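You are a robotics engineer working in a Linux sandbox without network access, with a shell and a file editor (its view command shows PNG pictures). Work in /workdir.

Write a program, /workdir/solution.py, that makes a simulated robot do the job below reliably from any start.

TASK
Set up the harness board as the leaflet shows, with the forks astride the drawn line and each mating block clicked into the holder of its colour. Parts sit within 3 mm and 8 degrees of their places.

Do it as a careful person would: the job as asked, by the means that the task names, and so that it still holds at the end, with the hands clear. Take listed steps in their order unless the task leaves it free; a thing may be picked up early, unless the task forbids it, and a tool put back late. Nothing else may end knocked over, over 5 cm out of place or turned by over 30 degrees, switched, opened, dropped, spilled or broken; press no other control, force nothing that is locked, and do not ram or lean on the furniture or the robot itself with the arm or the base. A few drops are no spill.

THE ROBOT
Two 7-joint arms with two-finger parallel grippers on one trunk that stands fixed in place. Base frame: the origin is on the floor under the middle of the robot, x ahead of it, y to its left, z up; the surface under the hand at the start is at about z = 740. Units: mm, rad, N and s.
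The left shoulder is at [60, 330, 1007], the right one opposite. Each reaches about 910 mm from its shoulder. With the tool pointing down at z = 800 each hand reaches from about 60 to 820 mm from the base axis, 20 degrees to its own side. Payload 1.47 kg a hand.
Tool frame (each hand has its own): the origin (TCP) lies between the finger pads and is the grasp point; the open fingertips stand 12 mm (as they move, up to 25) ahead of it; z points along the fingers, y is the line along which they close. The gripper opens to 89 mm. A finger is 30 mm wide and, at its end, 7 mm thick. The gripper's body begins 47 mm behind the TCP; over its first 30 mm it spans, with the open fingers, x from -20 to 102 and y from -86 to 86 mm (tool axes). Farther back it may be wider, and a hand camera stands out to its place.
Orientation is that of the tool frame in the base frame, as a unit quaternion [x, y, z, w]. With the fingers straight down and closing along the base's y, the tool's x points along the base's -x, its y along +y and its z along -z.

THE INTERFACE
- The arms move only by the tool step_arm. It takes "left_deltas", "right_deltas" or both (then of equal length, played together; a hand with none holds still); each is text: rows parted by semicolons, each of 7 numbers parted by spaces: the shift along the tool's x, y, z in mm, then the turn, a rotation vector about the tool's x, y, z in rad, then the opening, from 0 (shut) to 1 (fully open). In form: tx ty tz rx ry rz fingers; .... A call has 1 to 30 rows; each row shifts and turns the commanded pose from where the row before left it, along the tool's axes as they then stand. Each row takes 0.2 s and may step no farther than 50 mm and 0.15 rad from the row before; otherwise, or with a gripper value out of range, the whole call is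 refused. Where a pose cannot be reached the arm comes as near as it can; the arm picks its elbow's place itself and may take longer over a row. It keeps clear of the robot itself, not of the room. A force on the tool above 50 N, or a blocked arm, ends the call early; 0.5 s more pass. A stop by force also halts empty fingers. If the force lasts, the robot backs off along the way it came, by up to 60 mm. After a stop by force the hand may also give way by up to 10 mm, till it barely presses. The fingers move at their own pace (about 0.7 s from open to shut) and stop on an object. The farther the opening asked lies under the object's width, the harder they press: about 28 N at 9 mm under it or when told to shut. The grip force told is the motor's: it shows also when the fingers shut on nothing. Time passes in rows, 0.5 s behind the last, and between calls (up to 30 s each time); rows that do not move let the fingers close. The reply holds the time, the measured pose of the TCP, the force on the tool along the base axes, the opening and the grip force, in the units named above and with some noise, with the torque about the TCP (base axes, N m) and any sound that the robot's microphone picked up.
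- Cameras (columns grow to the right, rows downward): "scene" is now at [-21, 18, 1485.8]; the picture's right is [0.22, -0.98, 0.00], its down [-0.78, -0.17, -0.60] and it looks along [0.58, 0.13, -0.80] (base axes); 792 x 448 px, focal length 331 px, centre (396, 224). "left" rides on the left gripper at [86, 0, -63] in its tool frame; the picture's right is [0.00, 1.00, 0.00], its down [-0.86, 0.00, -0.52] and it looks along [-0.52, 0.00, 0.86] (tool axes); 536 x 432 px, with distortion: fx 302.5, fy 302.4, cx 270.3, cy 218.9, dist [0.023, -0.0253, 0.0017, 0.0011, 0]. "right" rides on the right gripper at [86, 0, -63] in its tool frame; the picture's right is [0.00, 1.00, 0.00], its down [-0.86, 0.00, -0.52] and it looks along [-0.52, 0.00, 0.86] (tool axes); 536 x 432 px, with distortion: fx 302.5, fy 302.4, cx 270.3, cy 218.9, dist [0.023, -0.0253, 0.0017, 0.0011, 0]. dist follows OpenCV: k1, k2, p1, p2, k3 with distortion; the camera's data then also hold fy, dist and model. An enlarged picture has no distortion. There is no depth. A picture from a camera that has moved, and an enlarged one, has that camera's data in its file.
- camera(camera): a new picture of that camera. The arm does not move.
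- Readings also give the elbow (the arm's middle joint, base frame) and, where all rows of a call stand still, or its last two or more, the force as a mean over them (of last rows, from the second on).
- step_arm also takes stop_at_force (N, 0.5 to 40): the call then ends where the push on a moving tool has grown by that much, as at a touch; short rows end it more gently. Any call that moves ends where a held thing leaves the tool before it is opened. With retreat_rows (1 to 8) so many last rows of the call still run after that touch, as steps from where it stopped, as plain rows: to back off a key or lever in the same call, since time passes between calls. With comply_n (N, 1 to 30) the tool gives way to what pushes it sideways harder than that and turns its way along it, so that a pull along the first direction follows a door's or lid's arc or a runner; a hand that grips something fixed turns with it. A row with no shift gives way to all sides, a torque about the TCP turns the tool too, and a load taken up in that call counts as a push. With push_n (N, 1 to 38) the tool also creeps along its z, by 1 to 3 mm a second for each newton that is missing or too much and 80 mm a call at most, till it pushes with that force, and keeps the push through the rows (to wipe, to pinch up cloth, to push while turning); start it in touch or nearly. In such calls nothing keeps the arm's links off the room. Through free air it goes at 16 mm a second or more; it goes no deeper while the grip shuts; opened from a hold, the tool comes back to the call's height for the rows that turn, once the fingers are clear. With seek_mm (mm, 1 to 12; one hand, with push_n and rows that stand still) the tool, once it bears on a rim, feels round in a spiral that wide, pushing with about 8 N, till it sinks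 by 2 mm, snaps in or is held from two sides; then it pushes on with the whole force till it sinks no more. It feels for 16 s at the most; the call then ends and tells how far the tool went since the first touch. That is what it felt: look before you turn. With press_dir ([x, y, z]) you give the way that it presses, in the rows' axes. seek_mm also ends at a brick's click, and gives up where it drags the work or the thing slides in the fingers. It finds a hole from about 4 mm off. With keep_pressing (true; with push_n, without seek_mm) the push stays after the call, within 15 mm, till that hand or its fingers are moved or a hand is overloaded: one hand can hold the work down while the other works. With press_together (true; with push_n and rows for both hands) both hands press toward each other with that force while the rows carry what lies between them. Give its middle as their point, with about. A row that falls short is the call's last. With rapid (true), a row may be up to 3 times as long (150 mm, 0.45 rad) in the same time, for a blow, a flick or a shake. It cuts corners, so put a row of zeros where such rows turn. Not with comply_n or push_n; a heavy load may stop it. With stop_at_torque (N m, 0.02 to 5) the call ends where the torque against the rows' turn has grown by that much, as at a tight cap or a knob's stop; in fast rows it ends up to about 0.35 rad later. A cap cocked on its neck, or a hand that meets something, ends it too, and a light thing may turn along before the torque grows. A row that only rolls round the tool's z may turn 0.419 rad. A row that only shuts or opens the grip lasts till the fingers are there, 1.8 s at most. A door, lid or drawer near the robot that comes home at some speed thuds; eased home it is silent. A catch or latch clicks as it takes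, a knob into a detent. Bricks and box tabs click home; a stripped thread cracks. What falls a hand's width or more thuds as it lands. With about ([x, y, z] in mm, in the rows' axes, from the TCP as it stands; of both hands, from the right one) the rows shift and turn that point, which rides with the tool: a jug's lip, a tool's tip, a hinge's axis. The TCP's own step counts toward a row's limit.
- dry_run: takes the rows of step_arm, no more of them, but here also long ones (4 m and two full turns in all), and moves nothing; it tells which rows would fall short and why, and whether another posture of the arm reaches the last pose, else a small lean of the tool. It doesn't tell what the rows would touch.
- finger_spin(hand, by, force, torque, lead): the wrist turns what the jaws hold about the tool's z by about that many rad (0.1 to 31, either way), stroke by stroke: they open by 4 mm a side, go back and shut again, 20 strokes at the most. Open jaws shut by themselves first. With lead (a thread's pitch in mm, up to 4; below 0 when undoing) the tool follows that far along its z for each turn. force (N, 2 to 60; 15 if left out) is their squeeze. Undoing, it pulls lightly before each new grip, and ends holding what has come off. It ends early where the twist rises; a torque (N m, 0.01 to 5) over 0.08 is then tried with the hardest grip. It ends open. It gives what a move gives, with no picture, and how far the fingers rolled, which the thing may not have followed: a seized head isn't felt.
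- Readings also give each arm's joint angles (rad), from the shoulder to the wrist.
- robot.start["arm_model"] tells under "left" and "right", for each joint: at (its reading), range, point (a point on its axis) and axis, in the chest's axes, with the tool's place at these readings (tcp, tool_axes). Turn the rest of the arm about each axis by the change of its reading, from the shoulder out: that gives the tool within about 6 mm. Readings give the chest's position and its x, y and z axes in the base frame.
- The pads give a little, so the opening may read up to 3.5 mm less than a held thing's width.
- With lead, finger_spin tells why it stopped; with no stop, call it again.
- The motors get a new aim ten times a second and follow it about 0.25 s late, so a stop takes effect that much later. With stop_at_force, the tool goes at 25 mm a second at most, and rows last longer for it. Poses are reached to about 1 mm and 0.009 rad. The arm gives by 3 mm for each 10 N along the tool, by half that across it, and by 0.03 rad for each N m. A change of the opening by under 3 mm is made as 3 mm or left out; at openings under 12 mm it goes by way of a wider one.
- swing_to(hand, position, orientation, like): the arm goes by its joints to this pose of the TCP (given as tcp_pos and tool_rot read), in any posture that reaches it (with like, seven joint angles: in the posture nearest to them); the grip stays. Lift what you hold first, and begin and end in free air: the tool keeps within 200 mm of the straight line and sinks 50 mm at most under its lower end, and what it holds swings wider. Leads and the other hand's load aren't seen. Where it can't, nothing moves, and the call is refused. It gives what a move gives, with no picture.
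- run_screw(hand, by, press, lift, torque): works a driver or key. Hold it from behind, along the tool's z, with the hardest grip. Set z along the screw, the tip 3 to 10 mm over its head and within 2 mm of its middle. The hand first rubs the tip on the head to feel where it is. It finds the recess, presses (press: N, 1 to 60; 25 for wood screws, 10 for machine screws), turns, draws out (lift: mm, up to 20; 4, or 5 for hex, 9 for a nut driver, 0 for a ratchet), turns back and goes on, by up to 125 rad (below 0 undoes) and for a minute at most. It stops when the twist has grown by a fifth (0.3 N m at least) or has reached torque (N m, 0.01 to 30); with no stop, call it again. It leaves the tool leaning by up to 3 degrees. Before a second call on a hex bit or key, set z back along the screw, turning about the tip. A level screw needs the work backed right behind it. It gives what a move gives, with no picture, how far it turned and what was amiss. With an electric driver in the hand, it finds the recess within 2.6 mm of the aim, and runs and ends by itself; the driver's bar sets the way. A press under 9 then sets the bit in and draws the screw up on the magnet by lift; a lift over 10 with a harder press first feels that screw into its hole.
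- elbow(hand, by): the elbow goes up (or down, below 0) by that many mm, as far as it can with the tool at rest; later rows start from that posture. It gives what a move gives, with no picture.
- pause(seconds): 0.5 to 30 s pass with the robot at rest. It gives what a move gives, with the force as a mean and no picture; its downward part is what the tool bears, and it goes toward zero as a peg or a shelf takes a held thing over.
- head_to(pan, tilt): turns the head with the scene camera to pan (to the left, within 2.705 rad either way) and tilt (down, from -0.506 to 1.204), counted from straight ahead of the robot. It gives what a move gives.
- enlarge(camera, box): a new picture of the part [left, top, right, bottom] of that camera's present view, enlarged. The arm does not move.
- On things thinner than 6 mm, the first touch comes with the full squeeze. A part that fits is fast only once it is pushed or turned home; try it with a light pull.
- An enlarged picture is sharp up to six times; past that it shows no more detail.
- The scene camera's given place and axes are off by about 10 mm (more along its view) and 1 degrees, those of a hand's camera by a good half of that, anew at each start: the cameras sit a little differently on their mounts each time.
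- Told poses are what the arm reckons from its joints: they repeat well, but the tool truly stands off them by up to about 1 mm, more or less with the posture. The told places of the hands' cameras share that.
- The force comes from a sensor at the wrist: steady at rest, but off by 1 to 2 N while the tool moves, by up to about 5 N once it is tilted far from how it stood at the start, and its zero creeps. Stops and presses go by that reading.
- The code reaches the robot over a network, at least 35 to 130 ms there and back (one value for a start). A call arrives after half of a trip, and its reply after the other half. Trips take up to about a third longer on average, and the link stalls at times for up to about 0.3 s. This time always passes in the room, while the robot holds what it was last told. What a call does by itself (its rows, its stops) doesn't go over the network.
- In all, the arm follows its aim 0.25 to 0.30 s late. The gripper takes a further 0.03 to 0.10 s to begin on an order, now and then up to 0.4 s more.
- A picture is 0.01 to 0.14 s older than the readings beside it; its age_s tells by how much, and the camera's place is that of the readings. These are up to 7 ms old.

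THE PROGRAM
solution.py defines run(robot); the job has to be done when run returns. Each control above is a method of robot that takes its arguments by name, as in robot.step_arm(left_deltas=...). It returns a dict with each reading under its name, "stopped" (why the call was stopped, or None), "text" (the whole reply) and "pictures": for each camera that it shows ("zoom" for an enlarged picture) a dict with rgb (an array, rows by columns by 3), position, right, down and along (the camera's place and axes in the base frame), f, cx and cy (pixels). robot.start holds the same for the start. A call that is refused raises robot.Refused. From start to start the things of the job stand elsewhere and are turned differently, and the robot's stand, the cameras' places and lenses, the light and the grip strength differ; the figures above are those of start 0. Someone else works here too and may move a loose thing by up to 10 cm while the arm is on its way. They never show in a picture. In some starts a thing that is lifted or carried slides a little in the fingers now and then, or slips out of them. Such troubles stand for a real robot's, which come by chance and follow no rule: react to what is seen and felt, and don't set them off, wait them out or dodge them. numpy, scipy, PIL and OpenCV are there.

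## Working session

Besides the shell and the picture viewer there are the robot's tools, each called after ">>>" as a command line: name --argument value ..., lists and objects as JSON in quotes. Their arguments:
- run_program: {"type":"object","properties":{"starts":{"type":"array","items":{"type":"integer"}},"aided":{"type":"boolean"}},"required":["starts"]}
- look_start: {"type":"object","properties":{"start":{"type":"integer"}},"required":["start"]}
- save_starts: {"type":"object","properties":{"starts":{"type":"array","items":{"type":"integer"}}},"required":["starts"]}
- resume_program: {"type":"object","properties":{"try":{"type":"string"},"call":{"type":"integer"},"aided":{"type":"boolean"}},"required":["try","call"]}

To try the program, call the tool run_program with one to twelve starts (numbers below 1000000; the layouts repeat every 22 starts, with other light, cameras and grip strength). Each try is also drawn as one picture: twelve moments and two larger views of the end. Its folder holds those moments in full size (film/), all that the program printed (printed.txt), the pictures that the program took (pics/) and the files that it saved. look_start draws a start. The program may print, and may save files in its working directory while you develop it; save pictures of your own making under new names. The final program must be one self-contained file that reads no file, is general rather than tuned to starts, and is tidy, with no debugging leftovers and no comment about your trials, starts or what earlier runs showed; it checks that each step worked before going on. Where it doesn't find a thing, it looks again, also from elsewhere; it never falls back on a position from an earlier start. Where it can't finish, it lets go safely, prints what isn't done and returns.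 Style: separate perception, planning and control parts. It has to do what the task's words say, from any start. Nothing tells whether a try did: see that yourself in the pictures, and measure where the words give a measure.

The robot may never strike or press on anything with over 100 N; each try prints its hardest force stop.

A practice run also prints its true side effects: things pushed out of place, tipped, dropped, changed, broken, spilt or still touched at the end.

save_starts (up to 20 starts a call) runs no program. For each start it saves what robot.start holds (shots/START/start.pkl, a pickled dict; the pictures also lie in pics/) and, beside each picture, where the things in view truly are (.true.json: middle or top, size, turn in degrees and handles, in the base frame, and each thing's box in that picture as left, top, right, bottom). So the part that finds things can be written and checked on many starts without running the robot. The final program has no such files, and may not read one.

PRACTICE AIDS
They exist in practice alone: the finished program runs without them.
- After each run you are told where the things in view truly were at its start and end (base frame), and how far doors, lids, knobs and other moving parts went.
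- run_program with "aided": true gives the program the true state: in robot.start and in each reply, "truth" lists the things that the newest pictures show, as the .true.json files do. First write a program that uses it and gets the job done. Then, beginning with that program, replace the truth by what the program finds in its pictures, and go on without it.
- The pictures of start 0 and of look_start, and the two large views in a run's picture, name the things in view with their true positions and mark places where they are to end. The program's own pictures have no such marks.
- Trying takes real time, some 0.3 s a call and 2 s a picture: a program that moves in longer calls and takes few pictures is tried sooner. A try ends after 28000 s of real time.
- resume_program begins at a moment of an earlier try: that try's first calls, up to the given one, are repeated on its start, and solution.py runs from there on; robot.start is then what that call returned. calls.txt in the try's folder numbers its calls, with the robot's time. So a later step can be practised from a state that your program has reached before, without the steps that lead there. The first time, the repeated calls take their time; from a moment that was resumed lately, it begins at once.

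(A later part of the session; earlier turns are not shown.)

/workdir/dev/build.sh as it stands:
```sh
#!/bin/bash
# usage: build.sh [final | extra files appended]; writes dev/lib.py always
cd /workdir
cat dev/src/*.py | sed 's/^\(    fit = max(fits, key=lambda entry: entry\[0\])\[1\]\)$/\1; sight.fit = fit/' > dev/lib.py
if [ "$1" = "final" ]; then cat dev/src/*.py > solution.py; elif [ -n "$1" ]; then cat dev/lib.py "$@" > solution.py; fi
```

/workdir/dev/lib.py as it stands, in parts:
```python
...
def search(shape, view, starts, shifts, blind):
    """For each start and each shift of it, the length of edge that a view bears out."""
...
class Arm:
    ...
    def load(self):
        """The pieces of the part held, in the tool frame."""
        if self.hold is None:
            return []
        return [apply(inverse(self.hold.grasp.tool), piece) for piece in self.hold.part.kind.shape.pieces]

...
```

View /workdir/dev/a.png

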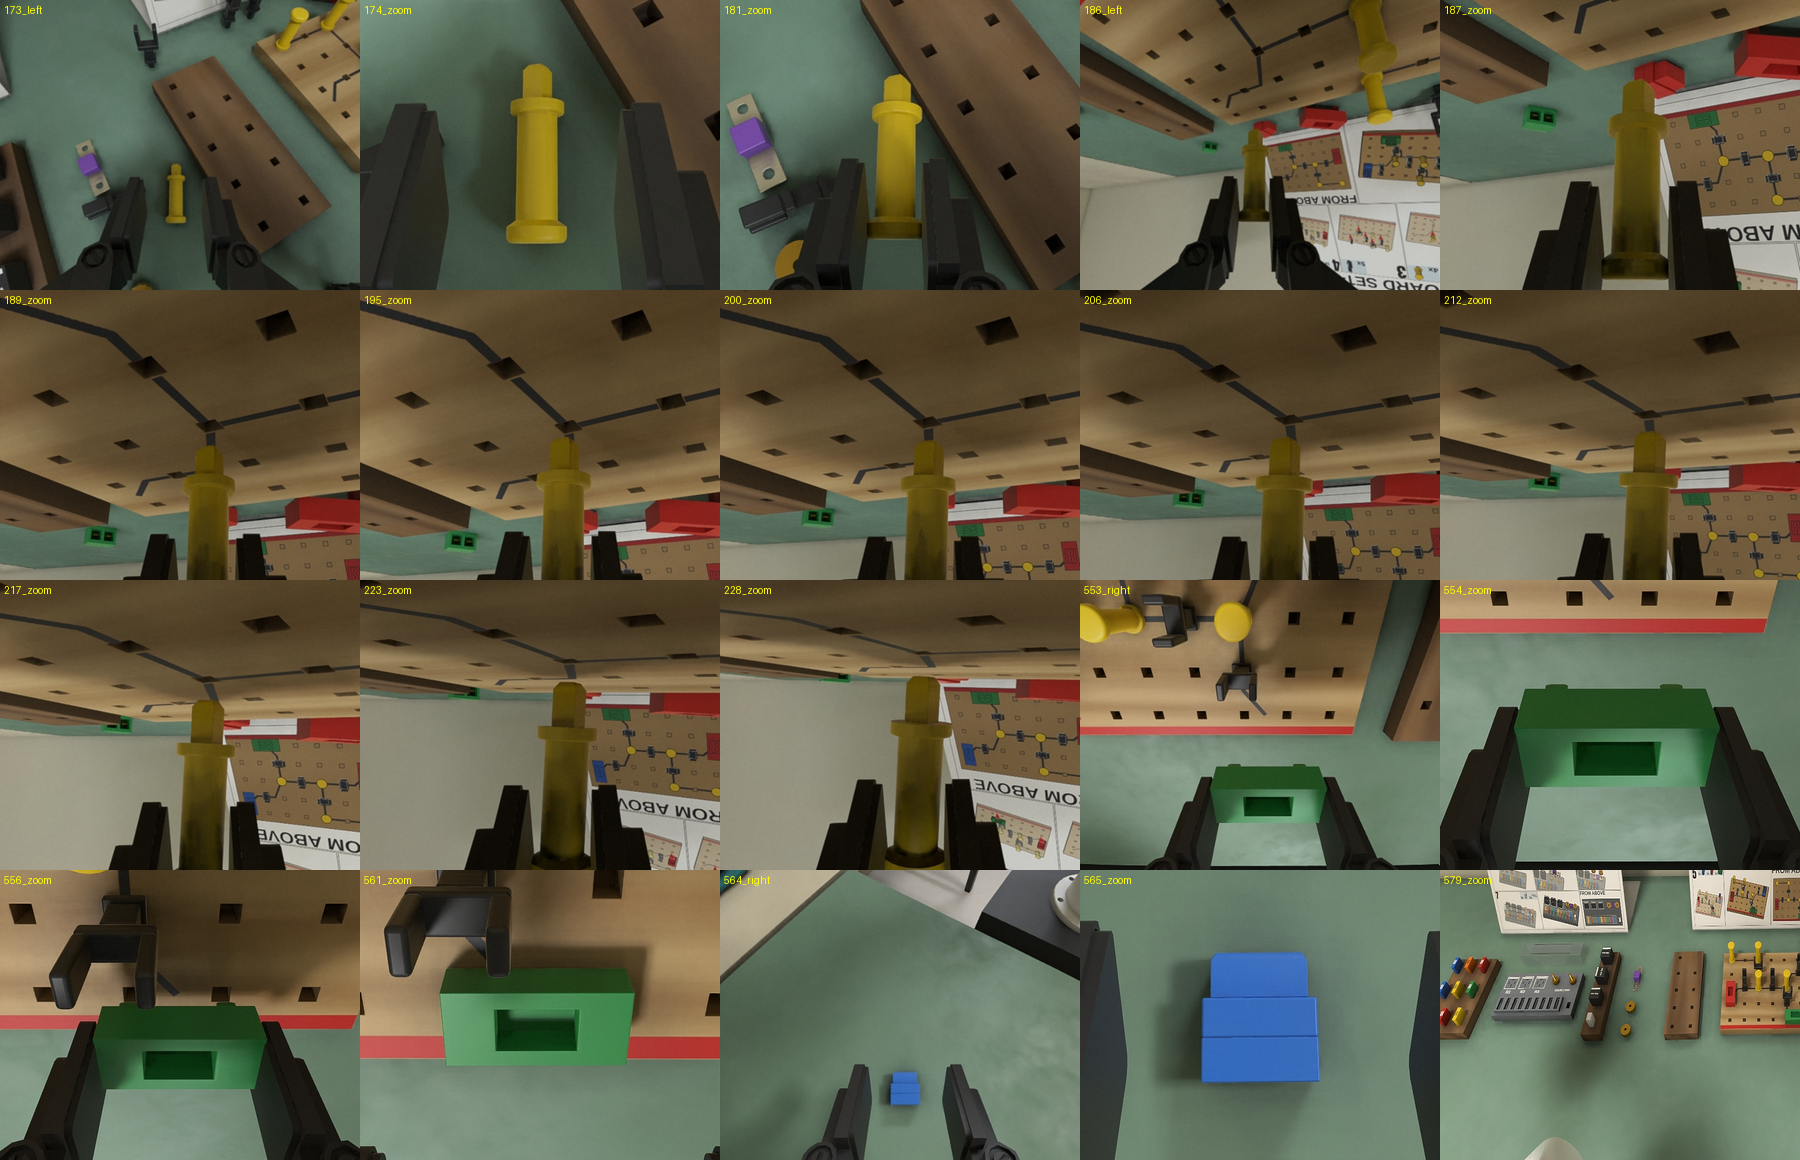

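```bash
cd /workdir && python - <<'E'
import json, numpy as np
for n in "174_zoom 181_zoom 187_zoom 189_zoom 195_zoom 200_zoom 206_zoom 212_zoom 217_zoom 223_zoom 228_zoom".split():
    j=json.load(open(f'runs/032_start206/pics/{n}.json'))
    print(n, np.round(j['position'],1), np.round(j['along'],2), np.round(j['right'],2))
E
cat dev/rec.py; cat dev/lg.sh dev/sg.sh; cat dev/src/28_closeup.py
```

```text
174_zoom [535.8 290.1 966.9] [ 0.3  -0.16 -0.94] [-0.47 -0.88  0.  ]
181_zoom [536.2 290.5 970.8] [ 0.3  -0.16 -0.94] [-0.47 -0.88 -0.  ]
187_zoom [474.9 -36.7 889.9] [ 0.82 -0.47 -0.33] [ 0.49  0.87 -0.01]
189_zoom [472.3 -43.6 829.2] [ 0.84 -0.42 -0.34] [ 0.44  0.9  -0.02]
195_zoom [472.6 -41.2 832.1] [ 0.83 -0.43 -0.36] [ 0.46  0.89 -0.02]
200_zoom [469.6 -42.8 819.4] [ 0.87 -0.43 -0.26] [ 0.44  0.9  -0.01]
206_zoom [469.5 -37.1 810.3] [ 0.86 -0.48 -0.19] [ 0.48  0.88 -0.03]
212_zoom [468.  -38.4 803.4] [ 0.87 -0.46 -0.14] [ 0.46  0.88 -0.03]
217_zoom [470.5 -32.4 791.5] [ 0.86 -0.51 -0.05] [ 0.51  0.86 -0.05]
223_zoom [467.1 -38.  784.1] [ 0.88 -0.47  0.01] [ 0.47  0.88 -0.05]
228_zoom [470.4 -30.7 779.1] [ 0.85 -0.52  0.05] [ 0.52  0.85 -0.06]


# ---------------- development wrapper (not part of the final program) ----------------
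import pickle as _pk, time as _tm, traceback as _tb
np.set_printoptions(precision=1, suppress=True, linewidth=170)
def _vec(T): return np.r_[T[:3, 3], Rotation.from_matrix(T[:3, :3]).as_rotvec(degrees=True)]
class _Rec:
    def __init__(s, robot):
        if 'left' not in (robot.start.get('pictures') or {}) or 'right' not in robot.start['pictures']:
            robot.start['pictures'] = {k: robot.camera(camera=k)['pictures'][k] for k in ('left', 'right', 'scene')}
        s._r = robot; s.start = robot.start; s.Refused = robot.Refused; s.log = [('start', {}, s._strip(robot.start))]; s.t = 0; s.ev = []; s.txt = []
    def _strip(s, r):
        r = dict(r)
        if r.get('pictures'):
            r['pictures'] = {k: {**v, 'rgb': cv2.imencode('.png', np.ascontiguousarray(v['rgb']), [cv2.IMWRITE_PNG_COMPRESSION, 1])[1].tobytes()} for k, v in r['pictures'].items()}
        return r
    def __getattr__(s, name):
        def call(**kw):
            t = _tm.time()
            try: r = getattr(s._r, name)(**kw)
            except s.Refused as e:
                s.log.append((name, kw, str(e))); s.say('REFUSED', e); raise
            s.t += _tm.time() - t
            s.log.append((name, kw, s._strip(r if name in ('camera', 'enlarge') else {**r, 'pictures': None})))
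            if name in ('camera', 'enlarge'): s.lastpic = len(s.log) - 1
            extra = [l for l in r['text'].split('\n') if l and not l.startswith(('left', 'right', 'chest', 'head', 'clock'))]
            if name in ("step_arm", "swing_to"):
                odd = [l for l in extra if not l.startswith(("stopped", "done", "truth", "picture"))]
                if r["stopped"] and "as much as was asked" not in r["stopped"] or odd: s.say("   reply", str(r["stopped"])[:90], odd)
            return r
        return call
    def say(s, *a): s.txt.append(f'[{len(s.log) - 1}] ' + ' '.join(str(x) for x in a))
def _pp(p): return (KINDS.index(p.kind), p.colour, p.pose.copy())
def _hook(owner, name, after):
    f = getattr(owner, name) if owner else globals()[name]
    def g(*a, **k):
        r = f(*a, **k); after(r, *a, **k); return r
    setattr(owner, name, g) if owner else globals().__setitem__(name, g)
def _vw(v): return (REC.lastpic, v.camera.name, v.camera.mount, v.camera.correction, v.camera.table_colour, v.tool, v.width)
def _sighted(tag):
    def after(r, part, *rest):
        view = rest[-1]; f = sight.fit
        if tag == 'home': ok, r = r, f.pose
        REC.ev.append((tag, _vw(view), _pp(part), r))
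        REC.say('  ', tag, part.kind.name, None if r is None else (apply(r, part.kind.shape.middle[None])[0], _vec(inverse(part.pose) @ r)), 'sup %.2f' % f.support, ok if tag == 'home' else '')
    return after
def _seat(r, seat, board, view, parts):
    REC.ev.append(('seat', _vw(view), seat.name, board, [_pp(p) for p in parts], r)); REC.say('   seat', seat.name, None if r is None else _vec(inverse(board @ seat.pose) @ r))
def _plan(r, bench, seats):
    if r is None: return REC.say('PLAN none')
    if isinstance(r, Drag): return REC.say('PLAN drag', r.side, r.tool[:3, 3], 'tilt %.0f' % tilt_of(r.tool), r.way, 'cost %.1f' % r.cost)
    p, s, m = r.part, r.seat, r.move
    REC.say('PLAN', p.kind.name, p.middle, s and s.name, m.side, 'w', m.grasp.grip.width, 'tilt %.0f>%.0f' % (tilt_of(p.pose @ m.grasp.tool), tilt_of(m.goal @ m.grasp.tool)), 'final' if m.final else m.goal[:3, 3], 'cost %.1f' % m.cost)
def _surveyed(r, job):
    b = job.bench; REC.ev.append(('bench', len(REC.log), b.board, [(*_pp(p), p.seat and p.seat.name) for p in b.parts], b.heights.astype(np.float16), b.racks, {s: a.camera.correction for s, a in job.arms.items()}))
    REC.say('SURVEY', _vec(b.board), len(b.parts), 'parts,', len(b.loose_parts()), 'loose')
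    if len(b.parts) < 15: print('survey: only', len(b.parts))
_hook(None, 'sight_resting', _sighted('rest')); _hook(None, 'sight_held', _sighted('held')); _hook(None, 'sight_seat', _seat); _hook(None, 'plan_next', _plan)
_hook(Job, 'survey', _surveyed); _hook(None, 'is_home', _sighted('home')); _hook(Job, 'push_in', lambda r, job, arm, tool: REC.say('   PUSH', arm.hold.part.kind.name, 'w', arm.hold.grasp.grip.width, 'tilt %.0f' % tilt_of(tool), 'short %.1f' % r, arm.snapped))
_hook(Arm, 'feel_down', lambda r, arm, target, force: force != 5 and REC.say('   feel', force, 'left %.1f' % r))
_hook(Arm, 'set_opening', lambda r, arm, w: w < arm.width - 3 and REC.say('   grip %.1f' % arm.width))
_hook(Setback, '__init__', lambda r, e, msg: REC.say('SETBACK', msg))
_co = Job.carry_out
Job.carry_out = lambda self, troubles: _co(self, troubles[:2])
_run = run
def run(robot):
    rec = _Rec(robot); t = _tm.time()
    globals()['REC'] = rec
    try: _run(rec)
    except Exception: print(_tb.format_exc()[-1500:])
    finally:
        _pk.dump(rec.log, open('rec.pkl', 'wb')); _pk.dump(rec.ev, open('ev.pkl', 'wb')); open('log.txt', 'w').write('\n'.join(rec.txt) + '\n')
        print('calls', len(rec.log), 'real', round(_tm.time() - t), 'in robot', round(rec.t))
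#!/bin/bash
grep -v "as much as was asked" /workdir/runs/$1/log.txt | sed 's/array//g; s/  */ /g; s/\[ /[/g; s/ at column / /; s/, row /,/' | awk -F'[][]' -v a=${2:-0} -v b=${3:-99999} '$2>=a && $2<=b'
#!/bin/bash
/workdir/dev/lg.sh "$@" | grep -v " rest \| seat \| grip \|home .*True\| held .*sup 0.[789]" | sed 's/; the commanded pose is now the measured one//' | cut -c1-150


# ======================================================================
# Perception: close looks before a part is taken or put in
# ======================================================================

PEG = Shape([peg()], spacing=0.4)


def is_gone(part, view):
    """Whether a view shows the bare ground where a part should be."""
    if np.linalg.norm(view.eye - part.middle) > 420 or not view.contains(view.project(part.corners)[0]).all():
        return False
    inside = view.silhouette(part.kind.shape.pieces, part.pose)
    ground = np.isin(view.labels[inside], (TABLE,) if part.seat is None else (TABLE, WOOD))
    return (ground & (view.evidence(part.colour, inside) < -0.5)).mean() > 0.7


def wood_is_gone(view, board, racks):
    """Whether a view shows the table where the board or a rack should be."""
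    tops = ~grown(~(racks | footprint(apply(board, BOARD.corners))), 8)
    places = MAP.place(*np.nonzero(tops))
    pixels, depth = view.project(np.c_[places, np.full(len(places), WOOD_TOP)])
    return ((view.labels_at(pixels) == TABLE) & (depth > 40) & (depth < 350)).sum() * MAP.cell ** 2 > 700


def hidden_by(parts, view):
    """The pixels in which these parts stand."""
    hidden = np.zeros(view.labels.shape, bool)
    for part in parts:
        if view.project(part.corners)[1].min() > 20:
            hidden |= view.silhouette(part.kind.shape.pieces, part.pose, 1.5)
    return hidden


def in_front_of(part, parts, view):
    """The pixels in which other parts stand nearer to the camera than this one."""
    distance = np.linalg.norm(part.middle - view.eye)
    return hidden_by([other for other in parts if np.linalg.norm(other.middle - view.eye) < distance], view)


def with_peg_seen(post, view):
    """A round post's pose, spun about its axis as the square peg under it shows."""
    blind = view.silhouette(post.kind.shape.pieces[1:], post.pose, 0.3)
    fits = [fit_shape(PEG, post.colour, [view], post.pose @ turn('z', spin), (0.3, 0.3, 0.5, 0.1, 0.1, 15),
                      post.pose, reach=1.2, noise=0.1, blind=blind) for spin in range(0, 90, 15)]
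    best = inverse(post.pose) @ max(fits, key=lambda fit: fit.closeness(0.2)).pose
    return post.pose @ turn('z', (np.degrees(np.arctan2(best[1, 0], best[0, 0])) + 45) % 90 - 45)


def edge_strengths(view, scale, blind):
    """For each of eight directions, how clearly each pixel lies on an edge across it: from -0.3 to 0.7."""
    slopes = [cv2.Sobel(view.image, cv2.CV_32F, *order, ksize=3) / 4 for order in ((1, 0), (0, 1))]
    brightness = np.linalg.norm(view.image, axis=2) + 25
    size = 2 * int(0.3 * scale) + 1
    hidden = (view.labels == HAND) | (blind is not None and blind)
    strengths = []
    for angle in np.arange(8) * np.pi / 8:
        across, lengthwise = (np.linalg.norm(float(np.cos(a)) * slopes[0] + float(np.sin(a)) * slopes[1], axis=2)
                              for a in (angle, angle + np.pi / 2))
        strength = np.clip(((across - lengthwise) / brightness - 0.03) / 0.12, 0, 1)
        strength = cv2.blur(cv2.dilate(strength, np.ones((size, size))), (size, size)) - 0.3
        strengths.append(np.where(hidden, 0, strength))
    return np.array(strengths)


def search(shape, view, starts, shifts, blind):
    """For each start and each shift of it, the length of edge that a view bears out."""
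    strengths = edge_strengths(view, view.f / np.linalg.norm(view.eye - starts[0][:3, 3]), blind)
    into_view = inverse(view.pose)
    scores = []
    for start in starts:
        index, _, normals, _, _ = visible_edges(shape, view, start)
        directions = np.rint(np.arctan2(normals[:, 1], normals[:, 0]) / (np.pi / 8)).astype(int) % 8
        local = apply(into_view @ start, shape.points[index]) + (shifts @ into_view[:3, :3].T)[:, None]
        pixels = local[..., :2] / local[..., 2:] * view.f + view.matrix[:2, 2]
        column, row = np.moveaxis(np.clip(np.rint(pixels), 0, np.array(view.labels.shape[::-1]) - 1).astype(int), -1, 0)
        scores.append(strengths[directions, row, column] @ shape.lengths[index])
    return np.array(scores)


def sight(part, view, frame, turns, shifts, doubt, blind=None, least=60):
    """A part's pose in a close view, or None unless so many mm of its edges are in sight and bear it out.

    It is sought at all pairs of the turns and shifts given in a frame, and then fitted.
    """
    shape = part.kind.shape
    starts = np.array([frame @ twist((0, 0, 0, *angles)) @ inverse(frame) @ part.pose for angles in turns])
    moves = shifts @ frame[:3, :3].T
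    scores = search(shape, view, starts, moves, blind)
    unlikely = 0.012 * (np.linalg.norm(shifts, axis=1) + np.minimum(np.linalg.norm(turns, axis=1), 20)[:, None] / 2)
    scores = scores / max(scores.max(), 1) - unlikely
    fits = []
    for index in np.argsort(-scores.max(1))[:4]:
        best = scores[index].argmax()
        fit = fit_shape(shape, None, [view], shift(*moves[best]) @ starts[index], doubt, frame, 1.2, blind=blind)
        fits.append((fit.closeness(0.3) - unlikely[index, best], fit))
    fit = max(fits, key=lambda entry: entry[0])[1]
    return fit.pose if fit.support > part.kind.support and fit.seen > least else None


def lattice(*ranges):
    """All triples from three ranges, each given as (greatest, step) or as a list of values."""
    values = [np.arange(-r[0], r[0] + 0.01, r[1]) if isinstance(r, tuple) else r for r in ranges]
    return np.array(list(product(*values)))


def sight_resting(part, parts, view):
    """The pose of a part that rests near where it is thought to be, or None."""
    lying = abs(part.pose[2, 2]) < 0.5
    quarters = [0, 90, 180, -90] if lying else [0]
    yaws = [0] if part.kind.round and not lying else np.add.outer(quarters, np.arange(-12, 13, 3)).ravel()
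    return sight(part, view, shift(*part.middle), lattice([0], [0], yaws), lattice((6, 0.75), (6, 0.75), [0]),
                 (2, 2, 0.8, 1, 1, 3), in_front_of(part, parts, view))


def sight_held(part, grip, view):
    """The pose of a part in the fingers, where it may have slid or swung; or None."""
    pads = view.tool @ shift(z=fingertip(view.width) - 12)
    if part.kind.round:
        pads[:3, 3] = (part.pose @ grip.frame)[:3, 3]
    rolls = (12, 3) if part.kind.round else [0]
    sunk = np.round(-4 * pads[2, :3] / (0.7, 1, 1)) * (0.7, 0, 1)
    where = sight(part, view, pads, lattice(rolls, (21, 1.5), [0]), lattice((9.1, 0.7), (0.7, 0.7), (11, 1)) + sunk,
                  (1.5, 0.7, 1.5, 3 if part.kind.round else 0.7, 2, 0.7), least=20)
    if where is None:
        return None
    if grip.edge_on and apart(where, part.pose)[1] < 5:
        return pose(part.pose[:3, :3], where[:3, 3])
    return with_peg_seen(replace(part, pose=where), view) if part.kind.round else where


def as_far_as(known, seen, eye):
    """A pose seen from an eye, moved along the line of sight to the distance of a known one."""
    line = unit(seen[:3, 3] - eye)
    return shift(*line * (line @ (known - seen)[:3, 3])) @ seen


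def as_felt(seen, eye, lower):
    """A pose seen from an eye, moved along the line of sight because its tip was felt to be lower."""
    line = unit(seen[:3, 3] - eye)
    return shift(*line * lower * -line[2] / (line[2] ** 2 + 0.12)) @ seen


def is_home(part, parts, view):
    """Whether a part stands where it is thought to be, with its pegs in the board."""
    pieces = part.kind.shape.pieces
    sunk = view.silhouette(pieces, part.pose, 4) & ~view.silhouette(
        [piece for piece in pieces if piece[:, 2].max() > part.kind.depth + 1], part.pose, 1.5)
    where = sight(part, view, shift(*part.middle), lattice([0], [0], [0]), lattice((3, 0.75), (3, 0.75), [0]),
                  (1.5, 1.5, 1.5, 3, 3, 3), sunk | in_front_of(part, parts, view))
    return (where is not None and np.linalg.norm(replace(part, pose=where).middle - part.middle) < 3.5
            and where[2, 2] > np.cos(np.radians(8)))


def sight_seat(seat, board, view, parts):
    """The pose of a seat, from the holes around it or from its holder; or None."""
    where = board @ seat.pose
    mouth = where @ shift(z=seat.kind.depth)
    if seat.kind is BLOCK:
        shape, colour, start = HOLDER.shape, seat.colour, mouth @ shift(z=-30)
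        parts = [part for part in parts if part.kind is not HOLDER]
    else:
        shape, colour, start = BOARD, WOOD, board
    fit = fit_shape(shape, colour, [view], start, (3, 3, 2, 0.3, 0.3, 1.5), mouth, 4.0,
                    blind=hidden_by(parts, view))
    return fit.pose @ inverse(start) @ where if fit.support > 0.4 and fit.seen > 30 else None
```

```bash
cd /workdir && cat dev/src/44_grasps.py dev/src/48_bench.py
```

```text
# ======================================================================
# Planning: grasps, and the moves that bring a part to its seat
# ======================================================================

TILTS = (-40.0, 68.0)   # from the camera's side down to the camera's side up
TILT_LEEWAY = 6.0       # allowed beyond the limits once a part is in the hand
# With more tilt, a post's flange hides its peg from the camera, and a block hides its holder.
TILT_IN_SIGHT = {POST: 5.0, BLOCK: 30.0}
OVER_FLOOR = 3.0        # least height of a fingertip over what a part rests on
CRUISE_Z = 832.0        # the hand and its load travel above this height
FINGER_PLAY = 7.0       # least gap that the open fingers leave around a part
BITES = ((29, 0.0), (13, 2.0))  # how deep a part goes between the fingers, and the cost of that
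ARM_GIVE = 3.0          # how far a dragged part stays behind the way commanded
REGRASP = 3.0           # the cost of putting a part down and taking it again


@dataclass(frozen=True, eq=False)
class Grasp:
    tool: np.ndarray    # in the part's frame
    grip: Grip
    cost: float

    @property
    def opening(self):
        """The least opening at which the fingers pass the part."""
        return self.grip.span + FINGER_PLAY

    @property
    def lowest(self):
        """How near the fingertips come to the part's lower end."""
        return apply(self.tool, box(16, 0, (fingertip(self.grip.width),) * 2))[:, 2].min()


def symmetric_turns(kind):
    return np.array([turn('z', angle) for angle in range(0, 360, kind.symmetry)])


def floors_of(kind):
    """The planes, as (up, height) in the part's frame, on which it rests or sits when home."""
    turns = [grip.frame for grip in kind.grips] if kind.round else symmetric_turns(kind)
    ups = [sign * turned[:3, :3] @ rest[2, :3] for rest in kind.rests for turned in turns
           for sign in ((1, -1) if kind.round else (1,))]
    ups = np.unique(np.round(ups, 4) + 0.0, axis=0)
    return [(up, (kind.shape.corners @ up).min()) for up in ups] + [(np.array([0.0, 0.0, 1.0]), kind.depth)]


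def best_bite(grip, axes, floors, depth):
    """The tool's pose with these axes at which the pads cover most of a grip's faces, and that area.

    The faces count up to depth mm behind the fingertips.
    """
    tip = fingertip(grip.width)
    face = np.array(list(product(*(np.arange(0.5 - half, half) for half in grip.half))))
    face = apply(inverse(axes) @ grip.frame, np.insert(face, 1, 0, axis=1))
    offsets = np.array(list(product(np.arange(-12, 12.1, 2), [0], np.arange(-45, 5, 0.5))))
    relative = face - offsets[:, None]
    on_pad = (np.abs(relative[..., 0]) < 15) & (relative[..., 2] < tip) & (relative[..., 2] > tip - depth)
    merits = on_pad.sum(1) - 0.3 * np.abs(offsets[:, 0] - grip.aside) + 0.1 * offsets[:, 2]
    corners = apply(axes, (box(16, 0, (tip, tip)) + offsets[:, None]).reshape(-1, 3))
    for up, height in floors:
        merits[(corners @ up).reshape(len(offsets), -1).min(1) < height + OVER_FLOOR] = 0
    return axes @ shift(*offsets[merits.argmax()]), merits.max()


@lru_cache(maxsize=None)
def grasps_of(kind):
    """The grasps that work between any two ways of resting or sitting."""
    grasps, floors = [], floors_of(kind)
    for grip, angle in product(kind.grips, np.arange(28) * 90 / 7):
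        axes = grip.frame @ turn('y', angle)
        facing = [(up, height) for up, height in floors
                  if up @ axes[:3, 2] < -np.cos(np.radians(TILTS[1])) and abs(up @ axes[:3, 1]) < 0.1]
        if grip.makeshift:
            facing = [(up, height) for up, height in facing
                      if up @ axes[:3, 2] < -0.75 and abs(up @ grip.frame[:3, 0]) > 0.9]
        bites = []
        for (depth, extra), pair in product(BITES, combinations_with_replacement(facing, 2)):
            tool, area = best_bite(grip, axes, pair, depth)
            if area > 50 and all(apart(tool, other)[0] > (3 if extra else 0.1) for other, _ in bites):
                bites.append((tool, 150 / area + extra + 3 * grip.makeshift))
        grasps += [Grasp(tool @ turn('z', flip), grip, cost) for tool, cost in bites for flip in (0, 180)]
    return grasps


@lru_cache(maxsize=None)
def gripping_points(grip):
    """Points on the fingers, open and shut, and on the rest of the hand."""
    opening = grip.span + FINGER_PLAY
    fingers = finger_pieces(opening) + finger_pieces(grip.width)[::4]
    return (np.vstack([surface_points(piece, 8) for piece in fingers]),
            np.vstack([surface_points(piece, 16) for piece in housing_pieces(opening)]))


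def room_for_hand(grip, tools, space):
    fingers, housing = gripping_points(grip)
    return np.minimum(space.clearance(tools, fingers, 1.5), space.clearance(tools, housing, 4) - 2)


def tilt_of(tools):
    return np.degrees(np.arctan2(tools[..., 2, 0], -tools[..., 2, 2]))


def upright_enough(tools, leeway=False):
    tilts, extra = tilt_of(tools), TILT_LEEWAY * leeway
    return (tilts > TILTS[0] - extra) & (tilts < TILTS[1] + extra) & (np.abs(tools[..., 2, 1]) < 0.4)


def free_spots(space, count):
    """Places on the table with room around them, well apart and within easy reach."""
    places = np.array(list(product(range(270, 700, 15), range(-450, 451, 15), [TABLE_Z + 2])), float)
    room = space.room(places).astype(float)
    merit = np.where(room > 40, np.minimum(room, 100) - 0.08 * np.abs(places[:, :2] - (420, 0)).sum(1), -np.inf)
    spots = []
    while len(spots) < count and np.isfinite(merit.max()):
        spots.append(places[merit.argmax(), :2])
        merit[np.linalg.norm(places[:, :2] - spots[-1], axis=1) < 120] = -np.inf
    return spots


@dataclass
class Move:
    """One arm holds a part in a grasp and brings it to a pose: its seat or a stop on the table."""
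    cost: float
    side: str
    grasp: Grasp
    goal: np.ndarray
    final: bool


class Errand:
    """The ways of bringing a part to a seat: directly, or after one or two stops on the table.

    Without a seat, the part is only to be put out of the way. Shunned are the tool poses
    that have been tried and didn't get a part seated.
    """

    def __init__(self, part, seat_pose, space, shunned):
        self.kind, self.space, self.shunned = part.kind, space, shunned
        self.seating = seat_pose is not None
        self.spin = np.eye(4)
        if self.kind.round and abs(part.pose[2, 2]) < 0.9:
            self.spin = turn('z', np.degrees(np.arctan2(part.pose[2, 1], part.pose[2, 0])))
        self.grasps = [Grasp(self.spin @ grasp.tool, grasp.grip, grasp.cost) for grasp in grasps_of(self.kind)]
        if self.seating:
            self.stages = [(seat_pose @ symmetric_turns(self.kind), 0.0)]
        else:
            self.stages = [self._stops]

    def reluctance(self, tools):
        """The extra cost of tool poses that are like shunned ones."""
        return sum(2.5 * (np.abs(tools - tool) < (0.15, 0.15, 0.15, 15)).all((-1, -2)) for tool in self.shunned)

    def _holding(self, side, grasps, poses, fine=False, leeway=False):
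        """What it costs (grasps, poses) to hold the part at each pose; fine work wants an upright hand."""
        tools = poses[None] @ np.array([grasp.tool for grasp in grasps])[:, None]
        costs = np.where(upright_enough(tools, leeway), 0.0, np.inf)
        costs += (tilt_of(tools) / (28 if fine else 70)) ** 2 + (tools[..., 2, 1] / 0.15) ** 2
        if fine:
            costs += [[4 * grasp.grip.edge_on if grasp.lowest > self.kind.depth + 1 else np.inf] for grasp in grasps]
            costs[tilt_of(tools) > TILT_IN_SIGHT.get(self.kind, 90) + TILT_LEEWAY * leeway] = np.inf
        costs += self.reluctance(tools)
        open_ = np.isfinite(costs)
        costs[open_] += 0.5 * best_postures(side, tools[open_], self.space, leeway=leeway)[1]
        for grip in {grasp.grip for grasp in grasps}:
            open_ = np.isfinite(costs) & np.array([grasp.grip is grip for grasp in grasps])[:, None]
            room = room_for_hand(grip, tools[open_], self.space)
            costs[open_] += np.where(room >= 2 - leeway, 12 / np.maximum(room, 2) ** 1.3, np.inf)
        open_ = np.isfinite(costs)
        hovers = shift(z=CRUISE_Z - TABLE_Z) @ tools[open_]
        costs[open_] += 0.1 * best_postures(side, hovers, self.space, leeway=leeway)[1]
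        return costs

    @cached_property
    def _stops(self):
        """Poses on the table, upright or lying, and the risk that the part topples at each."""
        lying = [self.kind.rests[1] @ turned @ inverse(self.spin) for turned in symmetric_turns(self.kind)]
        if self.kind is FORK:
            lying += [self.kind.rests[2] @ turned for turned in symmetric_turns(self.kind)]
        spots = free_spots(self.space, 8)
        places = [(UPRIGHT, spot) for spot in spots] + list(product(lying, spots[:4]))
        stops = np.array([resting(self.kind, rest, yaw, *spot, TABLE_Z) for rest, spot in places
                          for yaw in range(0, 360, 30)]).reshape(-1, 4, 4)
        return stops, 3.0 * self.kind.top_heavy * (stops[:, 2, 2] > 0.9)

    def _stage(self, stage):
        """The goals that lie so many moves from the seat, and what it costs to go on from each."""
        if stage == len(self.stages):
            stops, risks = self._stops
            worth = np.full(len(stops), np.inf)
            for side in SIDES:
                moves = sorted(self._onward(side, self.grasps, stage - 1), key=lambda move: move.cost)
                for rest in np.unique(stops[:, 2, :3].round(2), axis=0):
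                    alike = np.abs(stops[:, 2, :3] - rest).max(1) < 0.01
                    usable = [move for move in moves if upright_enough(stops[alike][0] @ move.grasp.tool)][:16]
                    if usable:
                        costs = self._holding(side, [move.grasp for move in usable], stops[alike])
                        worth[alike] = np.minimum(worth[alike], (costs.T + [move.cost for move in usable]).min(1))
            open_ = np.isfinite(worth)
            self.stages.append((stops[open_], (worth + risks)[open_] + REGRASP))
        return self.stages[stage]

    def _onward(self, side, grasps, stage, leeway=False):
        """For each grasp that has one, the best move to a goal of a stage."""
        goals, worth = self._stage(stage)
        if not grasps or not len(goals):
            return []
        final = self.seating and stage == 0
        costs = self._holding(side, grasps, goals, final, leeway) + worth
        return [Move(row.min() + grasp.cost, side, grasp, goals[row.argmin()], final)
                for grasp, row in zip(grasps, costs) if np.isfinite(row.min())]

    def _best(self, starts, stops, leeway=False):
        """The cheapest move, given what it costs each arm to get each grasp."""
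        best = None
        for stage in range(1 + stops * self.seating):
            if best is not None and best.cost < 4 + stage * (REGRASP + 1.5):
                break
            for side, costs in starts.items():
                for move in self._onward(side, sorted(costs, key=costs.get)[:80], stage, leeway):
                    move.cost += costs[move.grasp]
                    if best is None or move.cost < best.cost:
                        best = move
        return best

    def ease(self, where):
        """The least cost of getting hold of the part at this pose."""
        return min(self._holding(side, self.grasps, where[None]).min() for side in SIDES)

    def from_rest(self, where, stops=2, extra=lambda side, tool: 0, leeway=False):
        """The best first move for the part at this pose, or None."""
        starts = {}
        for side in SIDES:
            costs = self._holding(side, self.grasps, where[None], leeway=leeway)[:, 0]
            starts[side] = {grasp: cost + extra(side, where @ grasp.tool)
                            for grasp, cost in zip(self.grasps, costs) if np.isfinite(cost)}
        return self._best(starts, stops)

    def from_above(self, where, side, tool):
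        """The best first move for a part that is seen anew, with a hand about to take it at a tool pose; or None."""
        def change(other_side, other_tool):
            return 3 * (other_side != side or not is_near(other_tool, tool))

        return self.from_rest(where, extra=change) or self.from_rest(where, extra=change, leeway=True)

    def from_hand(self, side, grasp):
        """The best move for the part as an arm holds it, or None."""
        return self._best({side: {grasp: 1.0}}, 2, leeway=True)


@dataclass
class Drag:
    """One arm sets its shut fingertips on a part and draws it along a level way."""
    cost: float
    side: str
    tool: np.ndarray
    way: np.ndarray


def open_ways(part, space):
    """Level shifts by which a part can slide without leaving its floor, and the room that it gains by each."""
    floor = part.corners[:, 2].min()
    outline = apply(part.pose, part.kind.shape.points) * (1, 1, 0) + (0, 0, floor + 5)
    lengthwise = np.degrees(np.arctan2(part.pose[1, 2], part.pose[0, 2]))
    for length, heading in product((7, 20, 35, 55, 80), np.arange(0, 360, 22.5)):
        way = length * turn('z', lengthwise + heading)[:3, 0]
        room = np.minimum(space.room(outline + np.linspace(0, way, 9)[:, None]), 25)
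        touching = (room == 0).mean(1)
        borne = abs(space.heights[MAP.index(part.middle + way)] - floor) < 5
        if borne and touching.max() < touching[0] + 0.03 and touching[-1] == 0:
            yield way, room[-1].mean() - room[0].mean()


def plan_drag(part, errand):
    """The easiest drag that takes a part which can't be gripped to where it can, or at least has more room; or None.

    A part that rolls lags behind the fingertips, and has to stay under them.
    """
    if np.isfinite(errand.ease(part.pose)):
        return None
    space, axis = errand.space, part.pose[:3, 2]
    top = np.r_[apply(part.pose, part.kind.shape.heart[None])[0, :2], part.corners[:, 2].max()]
    touches = ((0, 0, 0), (0, 11, 0.7), (0, -11, 0.7), (20, 14, 1), (-20, -14, 1), (-36, -14, 2))  # tilt, edge, cost
    tools = np.array([tool_pose(top, heading, tilt) @ shift(edge, 0, -fingertip(0))
                      for heading in range(0, 360, 15) for tilt, edge, _ in touches])
    drags = []
    for way, gain in open_ways(part, space):
        lag = 0.75 * part.kind.round * (way - (way @ axis) * axis) * (1, 1, 0)
        under = np.abs(apply(inverse(tools), (top - lag)[None])[:, 0] - (0, 0, fingertip(0))) < (14.5, 6, 2)
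        costs = np.where(under.all(1), np.resize([cost for *_, cost in touches], len(tools)), np.inf)
        costs += errand.reluctance(tools) + np.linalg.norm(way) / 30
        costs += min(errand.ease(shift(*way) @ part.pose), 20 - gain / 2 if gain > 1.5 else np.inf)
        path = np.array([shift(*point) for point in np.linspace(0, way + lag, 5)])
        room = np.min([space.clearance(point @ tools, gripper_points(0), 5) for point in path], axis=0)
        costs += np.where(room >= 1, 8 / np.maximum(room, 1), np.inf)
        for side in SIDES:
            total = costs + sum(best_postures(side, end @ tools, space)[1] / 4 for end in path[[0, -1]])
            drags.append(Drag(total.min(), side, tools[total.argmin()], way + lag + ARM_GIVE * unit(way)))
    return min((drag for drag in drags if np.isfinite(drag.cost)), key=lambda drag: drag.cost, default=None)


def hover_over(tool, cloud):
    """The pose straight above a tool pose at which the hand and its load clear all parts."""
    return shift(z=max(45.0, CRUISE_Z - apply(tool, cloud)[:, 2].min())) @ tool


def is_near(tool, other):
    """Whether a short straight move leads from one tool pose to the other."""
    distance, angle = apart(tool, other)
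    return distance < 20 and angle < 20


def suits(part, seat):
    return part.kind is seat.kind and part.colour == seat.colour


def parts_besides(parts):
    """The (kind, colour) of each part that the leaflet needs besides these."""
    needed = [(seat.kind, seat.colour) for step in leaflet_steps() for seat in step]
    for part in parts:
        needed.remove((part.kind, part.colour))
    return needed


@dataclass
class Fetch:
    """A part to take, the seat that it is meant for (None if it is only in the way) and its first move."""
    part: Part
    seat: Seat
    move: Move


@dataclass
class Bench:
    """What is known of the bench."""
    board: np.ndarray
    parts: list
    heights: np.ndarray
    racks: np.ndarray
    shunned: list

    def space(self, *left_out):
        solids = [(part.kind.shape, part.pose) for part in self.parts if part not in left_out]
        return Space(self.heights, solids + [(BOARD, self.board)])

    def move_board(self, board):
        self.board = board
        for part in self.parts:
            if part.seat is not None:
                part.pose = board @ part.seat.pose

    def loose_parts(self):
        return [part for part in self.parts if part.seat is None]

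    def open_seats(self, seats):
        return [seat for seat in seats if all(part.seat is not seat for part in self.parts)]

    def ready_seats(self, seats):
        """The open seats, less those of blocks whose holder isn't in place."""
        holders = [part.colour for part in self.parts if part.kind is HOLDER and part.seat is not None]
        return [seat for seat in self.open_seats(seats) if seat.kind is not BLOCK or seat.colour in holders]

    def still_seated(self, board, views):
        """The seated parts that the views still show, on the board as it now lies."""
        self.move_board(board)
        return [part for part in self.parts if part.seat is not None
                and sum(is_gone(part, view) for view in views) < 2]

    def adopt_those_in_place(self, parts):
        """Count as seated the parts that stand in their holes already."""
        for part, seat in product(parts, sum(leaflet_steps()[:3], [])):
            offsets = [apart(part.pose @ turned, self.board @ seat.pose) for turned in symmetric_turns(seat.kind)]
            if suits(part, seat) and self.open_seats([seat]) and any(
                    distance < 4 and (angle < 15 or seat.kind.round) for distance, angle in offsets):
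                part.seat = seat
        self.move_board(self.board)

    def doubt_holder(self, seat):
        """Have the holder under a block's seat sought anew."""
        for part in self.parts:
            if seat.kind is BLOCK and part.kind is HOLDER and part.colour == seat.colour:
                part.seat = None

    def height_in_sight(self, part, goal, eye):
        """The least height over its goal at which nothing hides a part from an eye that rises with it."""
        for height in range(part.kind.depth + 9, 88, 8):
            raised = apply(shift(z=height), np.vstack([eye, apply(goal, part.kind.shape.corners) - (0, 0, 3)]))
            if not any(other.hides(raised[0], raised[1:]) for other in self.parts if other is not part):
                break
        return height

    def remoteness(self, seat):
        return min(np.linalg.norm((self.board @ seat.pose)[:2, 3] - SHOULDER[side][:2]) for side in SIDES)

    def errand(self, part, seat):
        return Errand(part, None if seat is None else self.board @ seat.pose, self.space(part), self.shunned)

    def hemmed_in(self):
        """The loose parts that will be hard to get at once the posts and the forks stand."""
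        standing = [Part(seat.kind, seat.colour, self.board @ seat.pose)
                    for seat in self.open_seats(sum(leaflet_steps()[:2], []))]
        later = replace(self, parts=self.parts + standing)
        return [part for part in self.loose_parts()
                if any(np.linalg.norm(part.middle - other.middle) < 150 for other in standing)
                and later.errand(part, None).ease(part.pose) > max(3.5, self.errand(part, None).ease(part.pose) + 1)]


def cheapest_fetch(bench, parts, seat):
    """Of these parts the one that is easiest to bring to a seat (or out of the way), with its first move; or None."""
    errands = {part: bench.errand(part, seat) for part in parts}
    best = None
    for stops in (0, 2):
        for part, errand in errands.items():
            move = errand.from_rest(part.pose, stops) if best is None or best.move.cost > 8 or not stops else None
            if move is not None and (best is None or move.cost < best.move.cost):
                best = Fetch(part, seat, move)
    return best


def plans_for(bench, seats):
    """What could be done next toward filling these seats, the most pressing first; None where it won't work.

    The remotest seat is served first, while the board is still clear. A part that lies on the board,
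    would be hemmed in or is next to one that can't be gripped is put out of the way.
    """
    loose = bench.loose_parts()
    on_board = [part for part in loose if (np.abs(apply(inverse(bench.board), part.corners)[:, :2])
                                           < np.subtract(BOARD_HALF, 8)).all(1).any()]
    urgent = on_board or bench.hemmed_in()
    needed = [part for part in loose if any(suits(part, seat) for seat in seats)]
    neighbours = [part for part in loose
                  if any(0 < np.linalg.norm(part.middle - other.middle) < 110 for other in needed)]
    for wanted, in_the_way, stuck in ((urgent, urgent, on_board), (needed, neighbours, needed)):
        for seat in sorted(seats, key=bench.remoteness, reverse=True):
            yield cheapest_fetch(bench, [part for part in wanted if suits(part, seat)], seat)
        yield cheapest_fetch(bench, in_the_way, None)
        for part in stuck:
            yield plan_drag(part, bench.errand(part, None))


def plan_next(bench, seats):
    """The Fetch or the Drag to do next, or None."""
    return next(filter(None, plans_for(bench, seats)), None)
```

```bash
cd /workdir && ls runs | sed 's/_start.*//' | uniq -c | tail -12; python - <<'E'
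import glob,re,collections
st=collections.defaultdict(lambda:[0,0])
for f in sorted(glob.glob('runs/*/log.txt')):
    run=int(f.split('/')[1][:3])
    if run<24: continue
    prev=None
    for l in open(f):
        if 'PLAN' in l: prev=None
        m=re.search(r'PUSH (\w+) w ([\d.]+) tilt (-?\d+) short (-?[\d.]+) (\w+)',l)
        if m:
            k,w,t,s,sn=m.groups(); t=int(t); s=float(s)
            if prev is None:
                ok = sn=='True' if k=='block' else s<7
                key=(k,w,int(t//10*10))
                st[key][0]+=1; st[key][1]+= (not ok)
            prev=1
for k in sorted(st): print(k,st[k])
E
```

```text
      1 021
      1 022
      8 023
     10 024
      1 025
      1 026
      1 027
     10 028
      1 029
     11 030
     11 031
     11 032
('block', '18', -40) [1, 0]
('block', '18', -20) [2, 0]
('block', '18', 10) [1, 0]
('block', '18', 40) [1, 1]
('block', '18', 50) [1, 0]
('block', '28', -40) [1, 1]
('block', '28', -30) [85, 1]
('block', '28', -10) [15, 0]
('block', '28', 0) [24, 0]
('block', '28', 60) [1, 0]
('fork', '12', -30) [1, 0]
('fork', '12', -20) [5, 0]
('fork', '12', -10) [1, 1]
('fork', '12', 10) [2, 0]
('fork', '26', -40) [3, 0]
('fork', '26', -30) [14, 0]
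('fork', '26', -20) [19, 0]
('fork', '26', -10) [3, 0]
('fork', '26', 0) [155, 0]
('fork', '26', 10) [11, 0]
('fork', '26', 20) [3, 0]
('fork', '26', 30) [2, 0]
('fork', '26', 60) [1, 0]
('holder', '26', 20) [3, 0]
('holder', '26', 30) [2, 0]
('holder', '56', -40) [3, 0]
('holder', '56', -30) [1, 0]
('holder', '56', -20) [16, 0]
('holder', '56', -10) [11, 0]
('holder', '56', 0) [79, 1]
('holder', '56', 10) [10, 0]
('holder', '56', 20) [4, 0]
('holder', '56', 30) [1, 0]
('holder', '56', 60) [2, 0]
('post', '20', -40) [5, 0]
('post', '20', -30) [15, 1]
('post', '20', -20) [50, 0]
('post', '20', -10) [61, 0]
('post', '20', 0) [37, 0]
```

```bash
cd /workdir && dev/build.sh dev/rec.py && tail -3 solution.py
```

```text
    finally:
        _pk.dump(rec.log, open('rec.pkl', 'wb')); _pk.dump(rec.ev, open('ev.pkl', 'wb')); open('log.txt', 'w').write('\n'.join(rec.txt) + '\n')
        print('calls', len(rec.log), 'real', round(_tm.time() - t), 'in robot', round(rec.t))
```

>>> run_program --starts '[206]' --aided false

```text
start 206: the program ran to its end; ended at 1433 s after 840 calls; force stops 0; side effects: none; picture: runs/033_start206/film.png
truly, at the start (base frame, mm): harness board middle [587.0, -60.0, 750.0], turned -90.0 degrees; wire fork middle [750.0, 91.0, 771.0], turned -14.0 degrees; wire fork middle [413.0, 189.0, 771.0], turned -32.0 degrees; wire fork middle [735.0, 225.0, 771.0], turned 68.0 degrees; wire fork middle [583.0, 335.0, 752.0], turned -92.0 degrees; wire fork middle [750.0, 48.0, 771.0], turned -78.0 degrees; corner post middle [562.0, 277.0, 750.0], turned 61.0 degrees; corner post middle [433.0, 8.0, 770.0], turned -96.0 degrees; corner post middle [374.0, 40.0, 770.0], turned 139.0 degrees; corner post middle [402.0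, 230.0, 770.0], turned 178.0 degrees; green holder middle [535.0, -396.0, 755.0], turned -167.0 degrees; red holder middle [730.0, -82.0, 755.0], turned -127.0 degrees; blue holder middle [404.0, -108.0, 755.0], turned -131.0 degrees; green mating block middle [774.0, -330.0, 749.0], turned -148.0 degrees; red mating block middle [746.0, -178.0, 749.0], turned 12.0 degrees; blue mating block middle [428.0, -419.0, 749.0], turned 125.0 degrees
truly, at the end (base frame, mm): harness board middle [585.0, -58.0, 750.0], turned -89.0 degrees; wire fork middle [585.0, -58.0, 777.0], turned 1.0 degrees; wire fork middle [623.0, -17.0, 777.0], turned -89.0 degrees; wire fork middle [583.0, 23.0, 777.0], turned 1.0 degrees; wire fork middle [546.0, -99.0, 777.0], turned 91.0 degrees; wire fork middle [626.0, -137.0, 777.0], turned -178.0 degrees; corner post middle [585.0, -98.0, 776.0], turned 180.0 degrees; corner post middle [664.0, -16.0, 776.0], turned 1.0 degrees; corner post middle [662.0, 64.0, 776.0], turned 94.0 degrees; corner post middle [584.0, -17.0, 776.0], turned 91.0 degrees; green holder middle [506.0, -119.0, 761.0], turned 92.0 degrees; red holder middle [562.0, 62.0, 761.0], turned 1.0 degrees; blue holder middle [647.0, -176.0, 761.0], turned 1.0 degrees; green mating block middle [506.0, -119.0, 780.0], turned 92.0 degrees; red mating block middle [562.0, 62.0, 780.0], turned 1.0 degrees; blue mating block middle [647.0, -176.0, 780.0], turned 1.0 degrees
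Setback: the left arm was stopped on its way.
Setback: the right hand was stopped as it rose.
Setback: the right hand met something.
Setback: the fingers missed a block.
The board is set up.
calls 841 real 1991 in robot 1779
```

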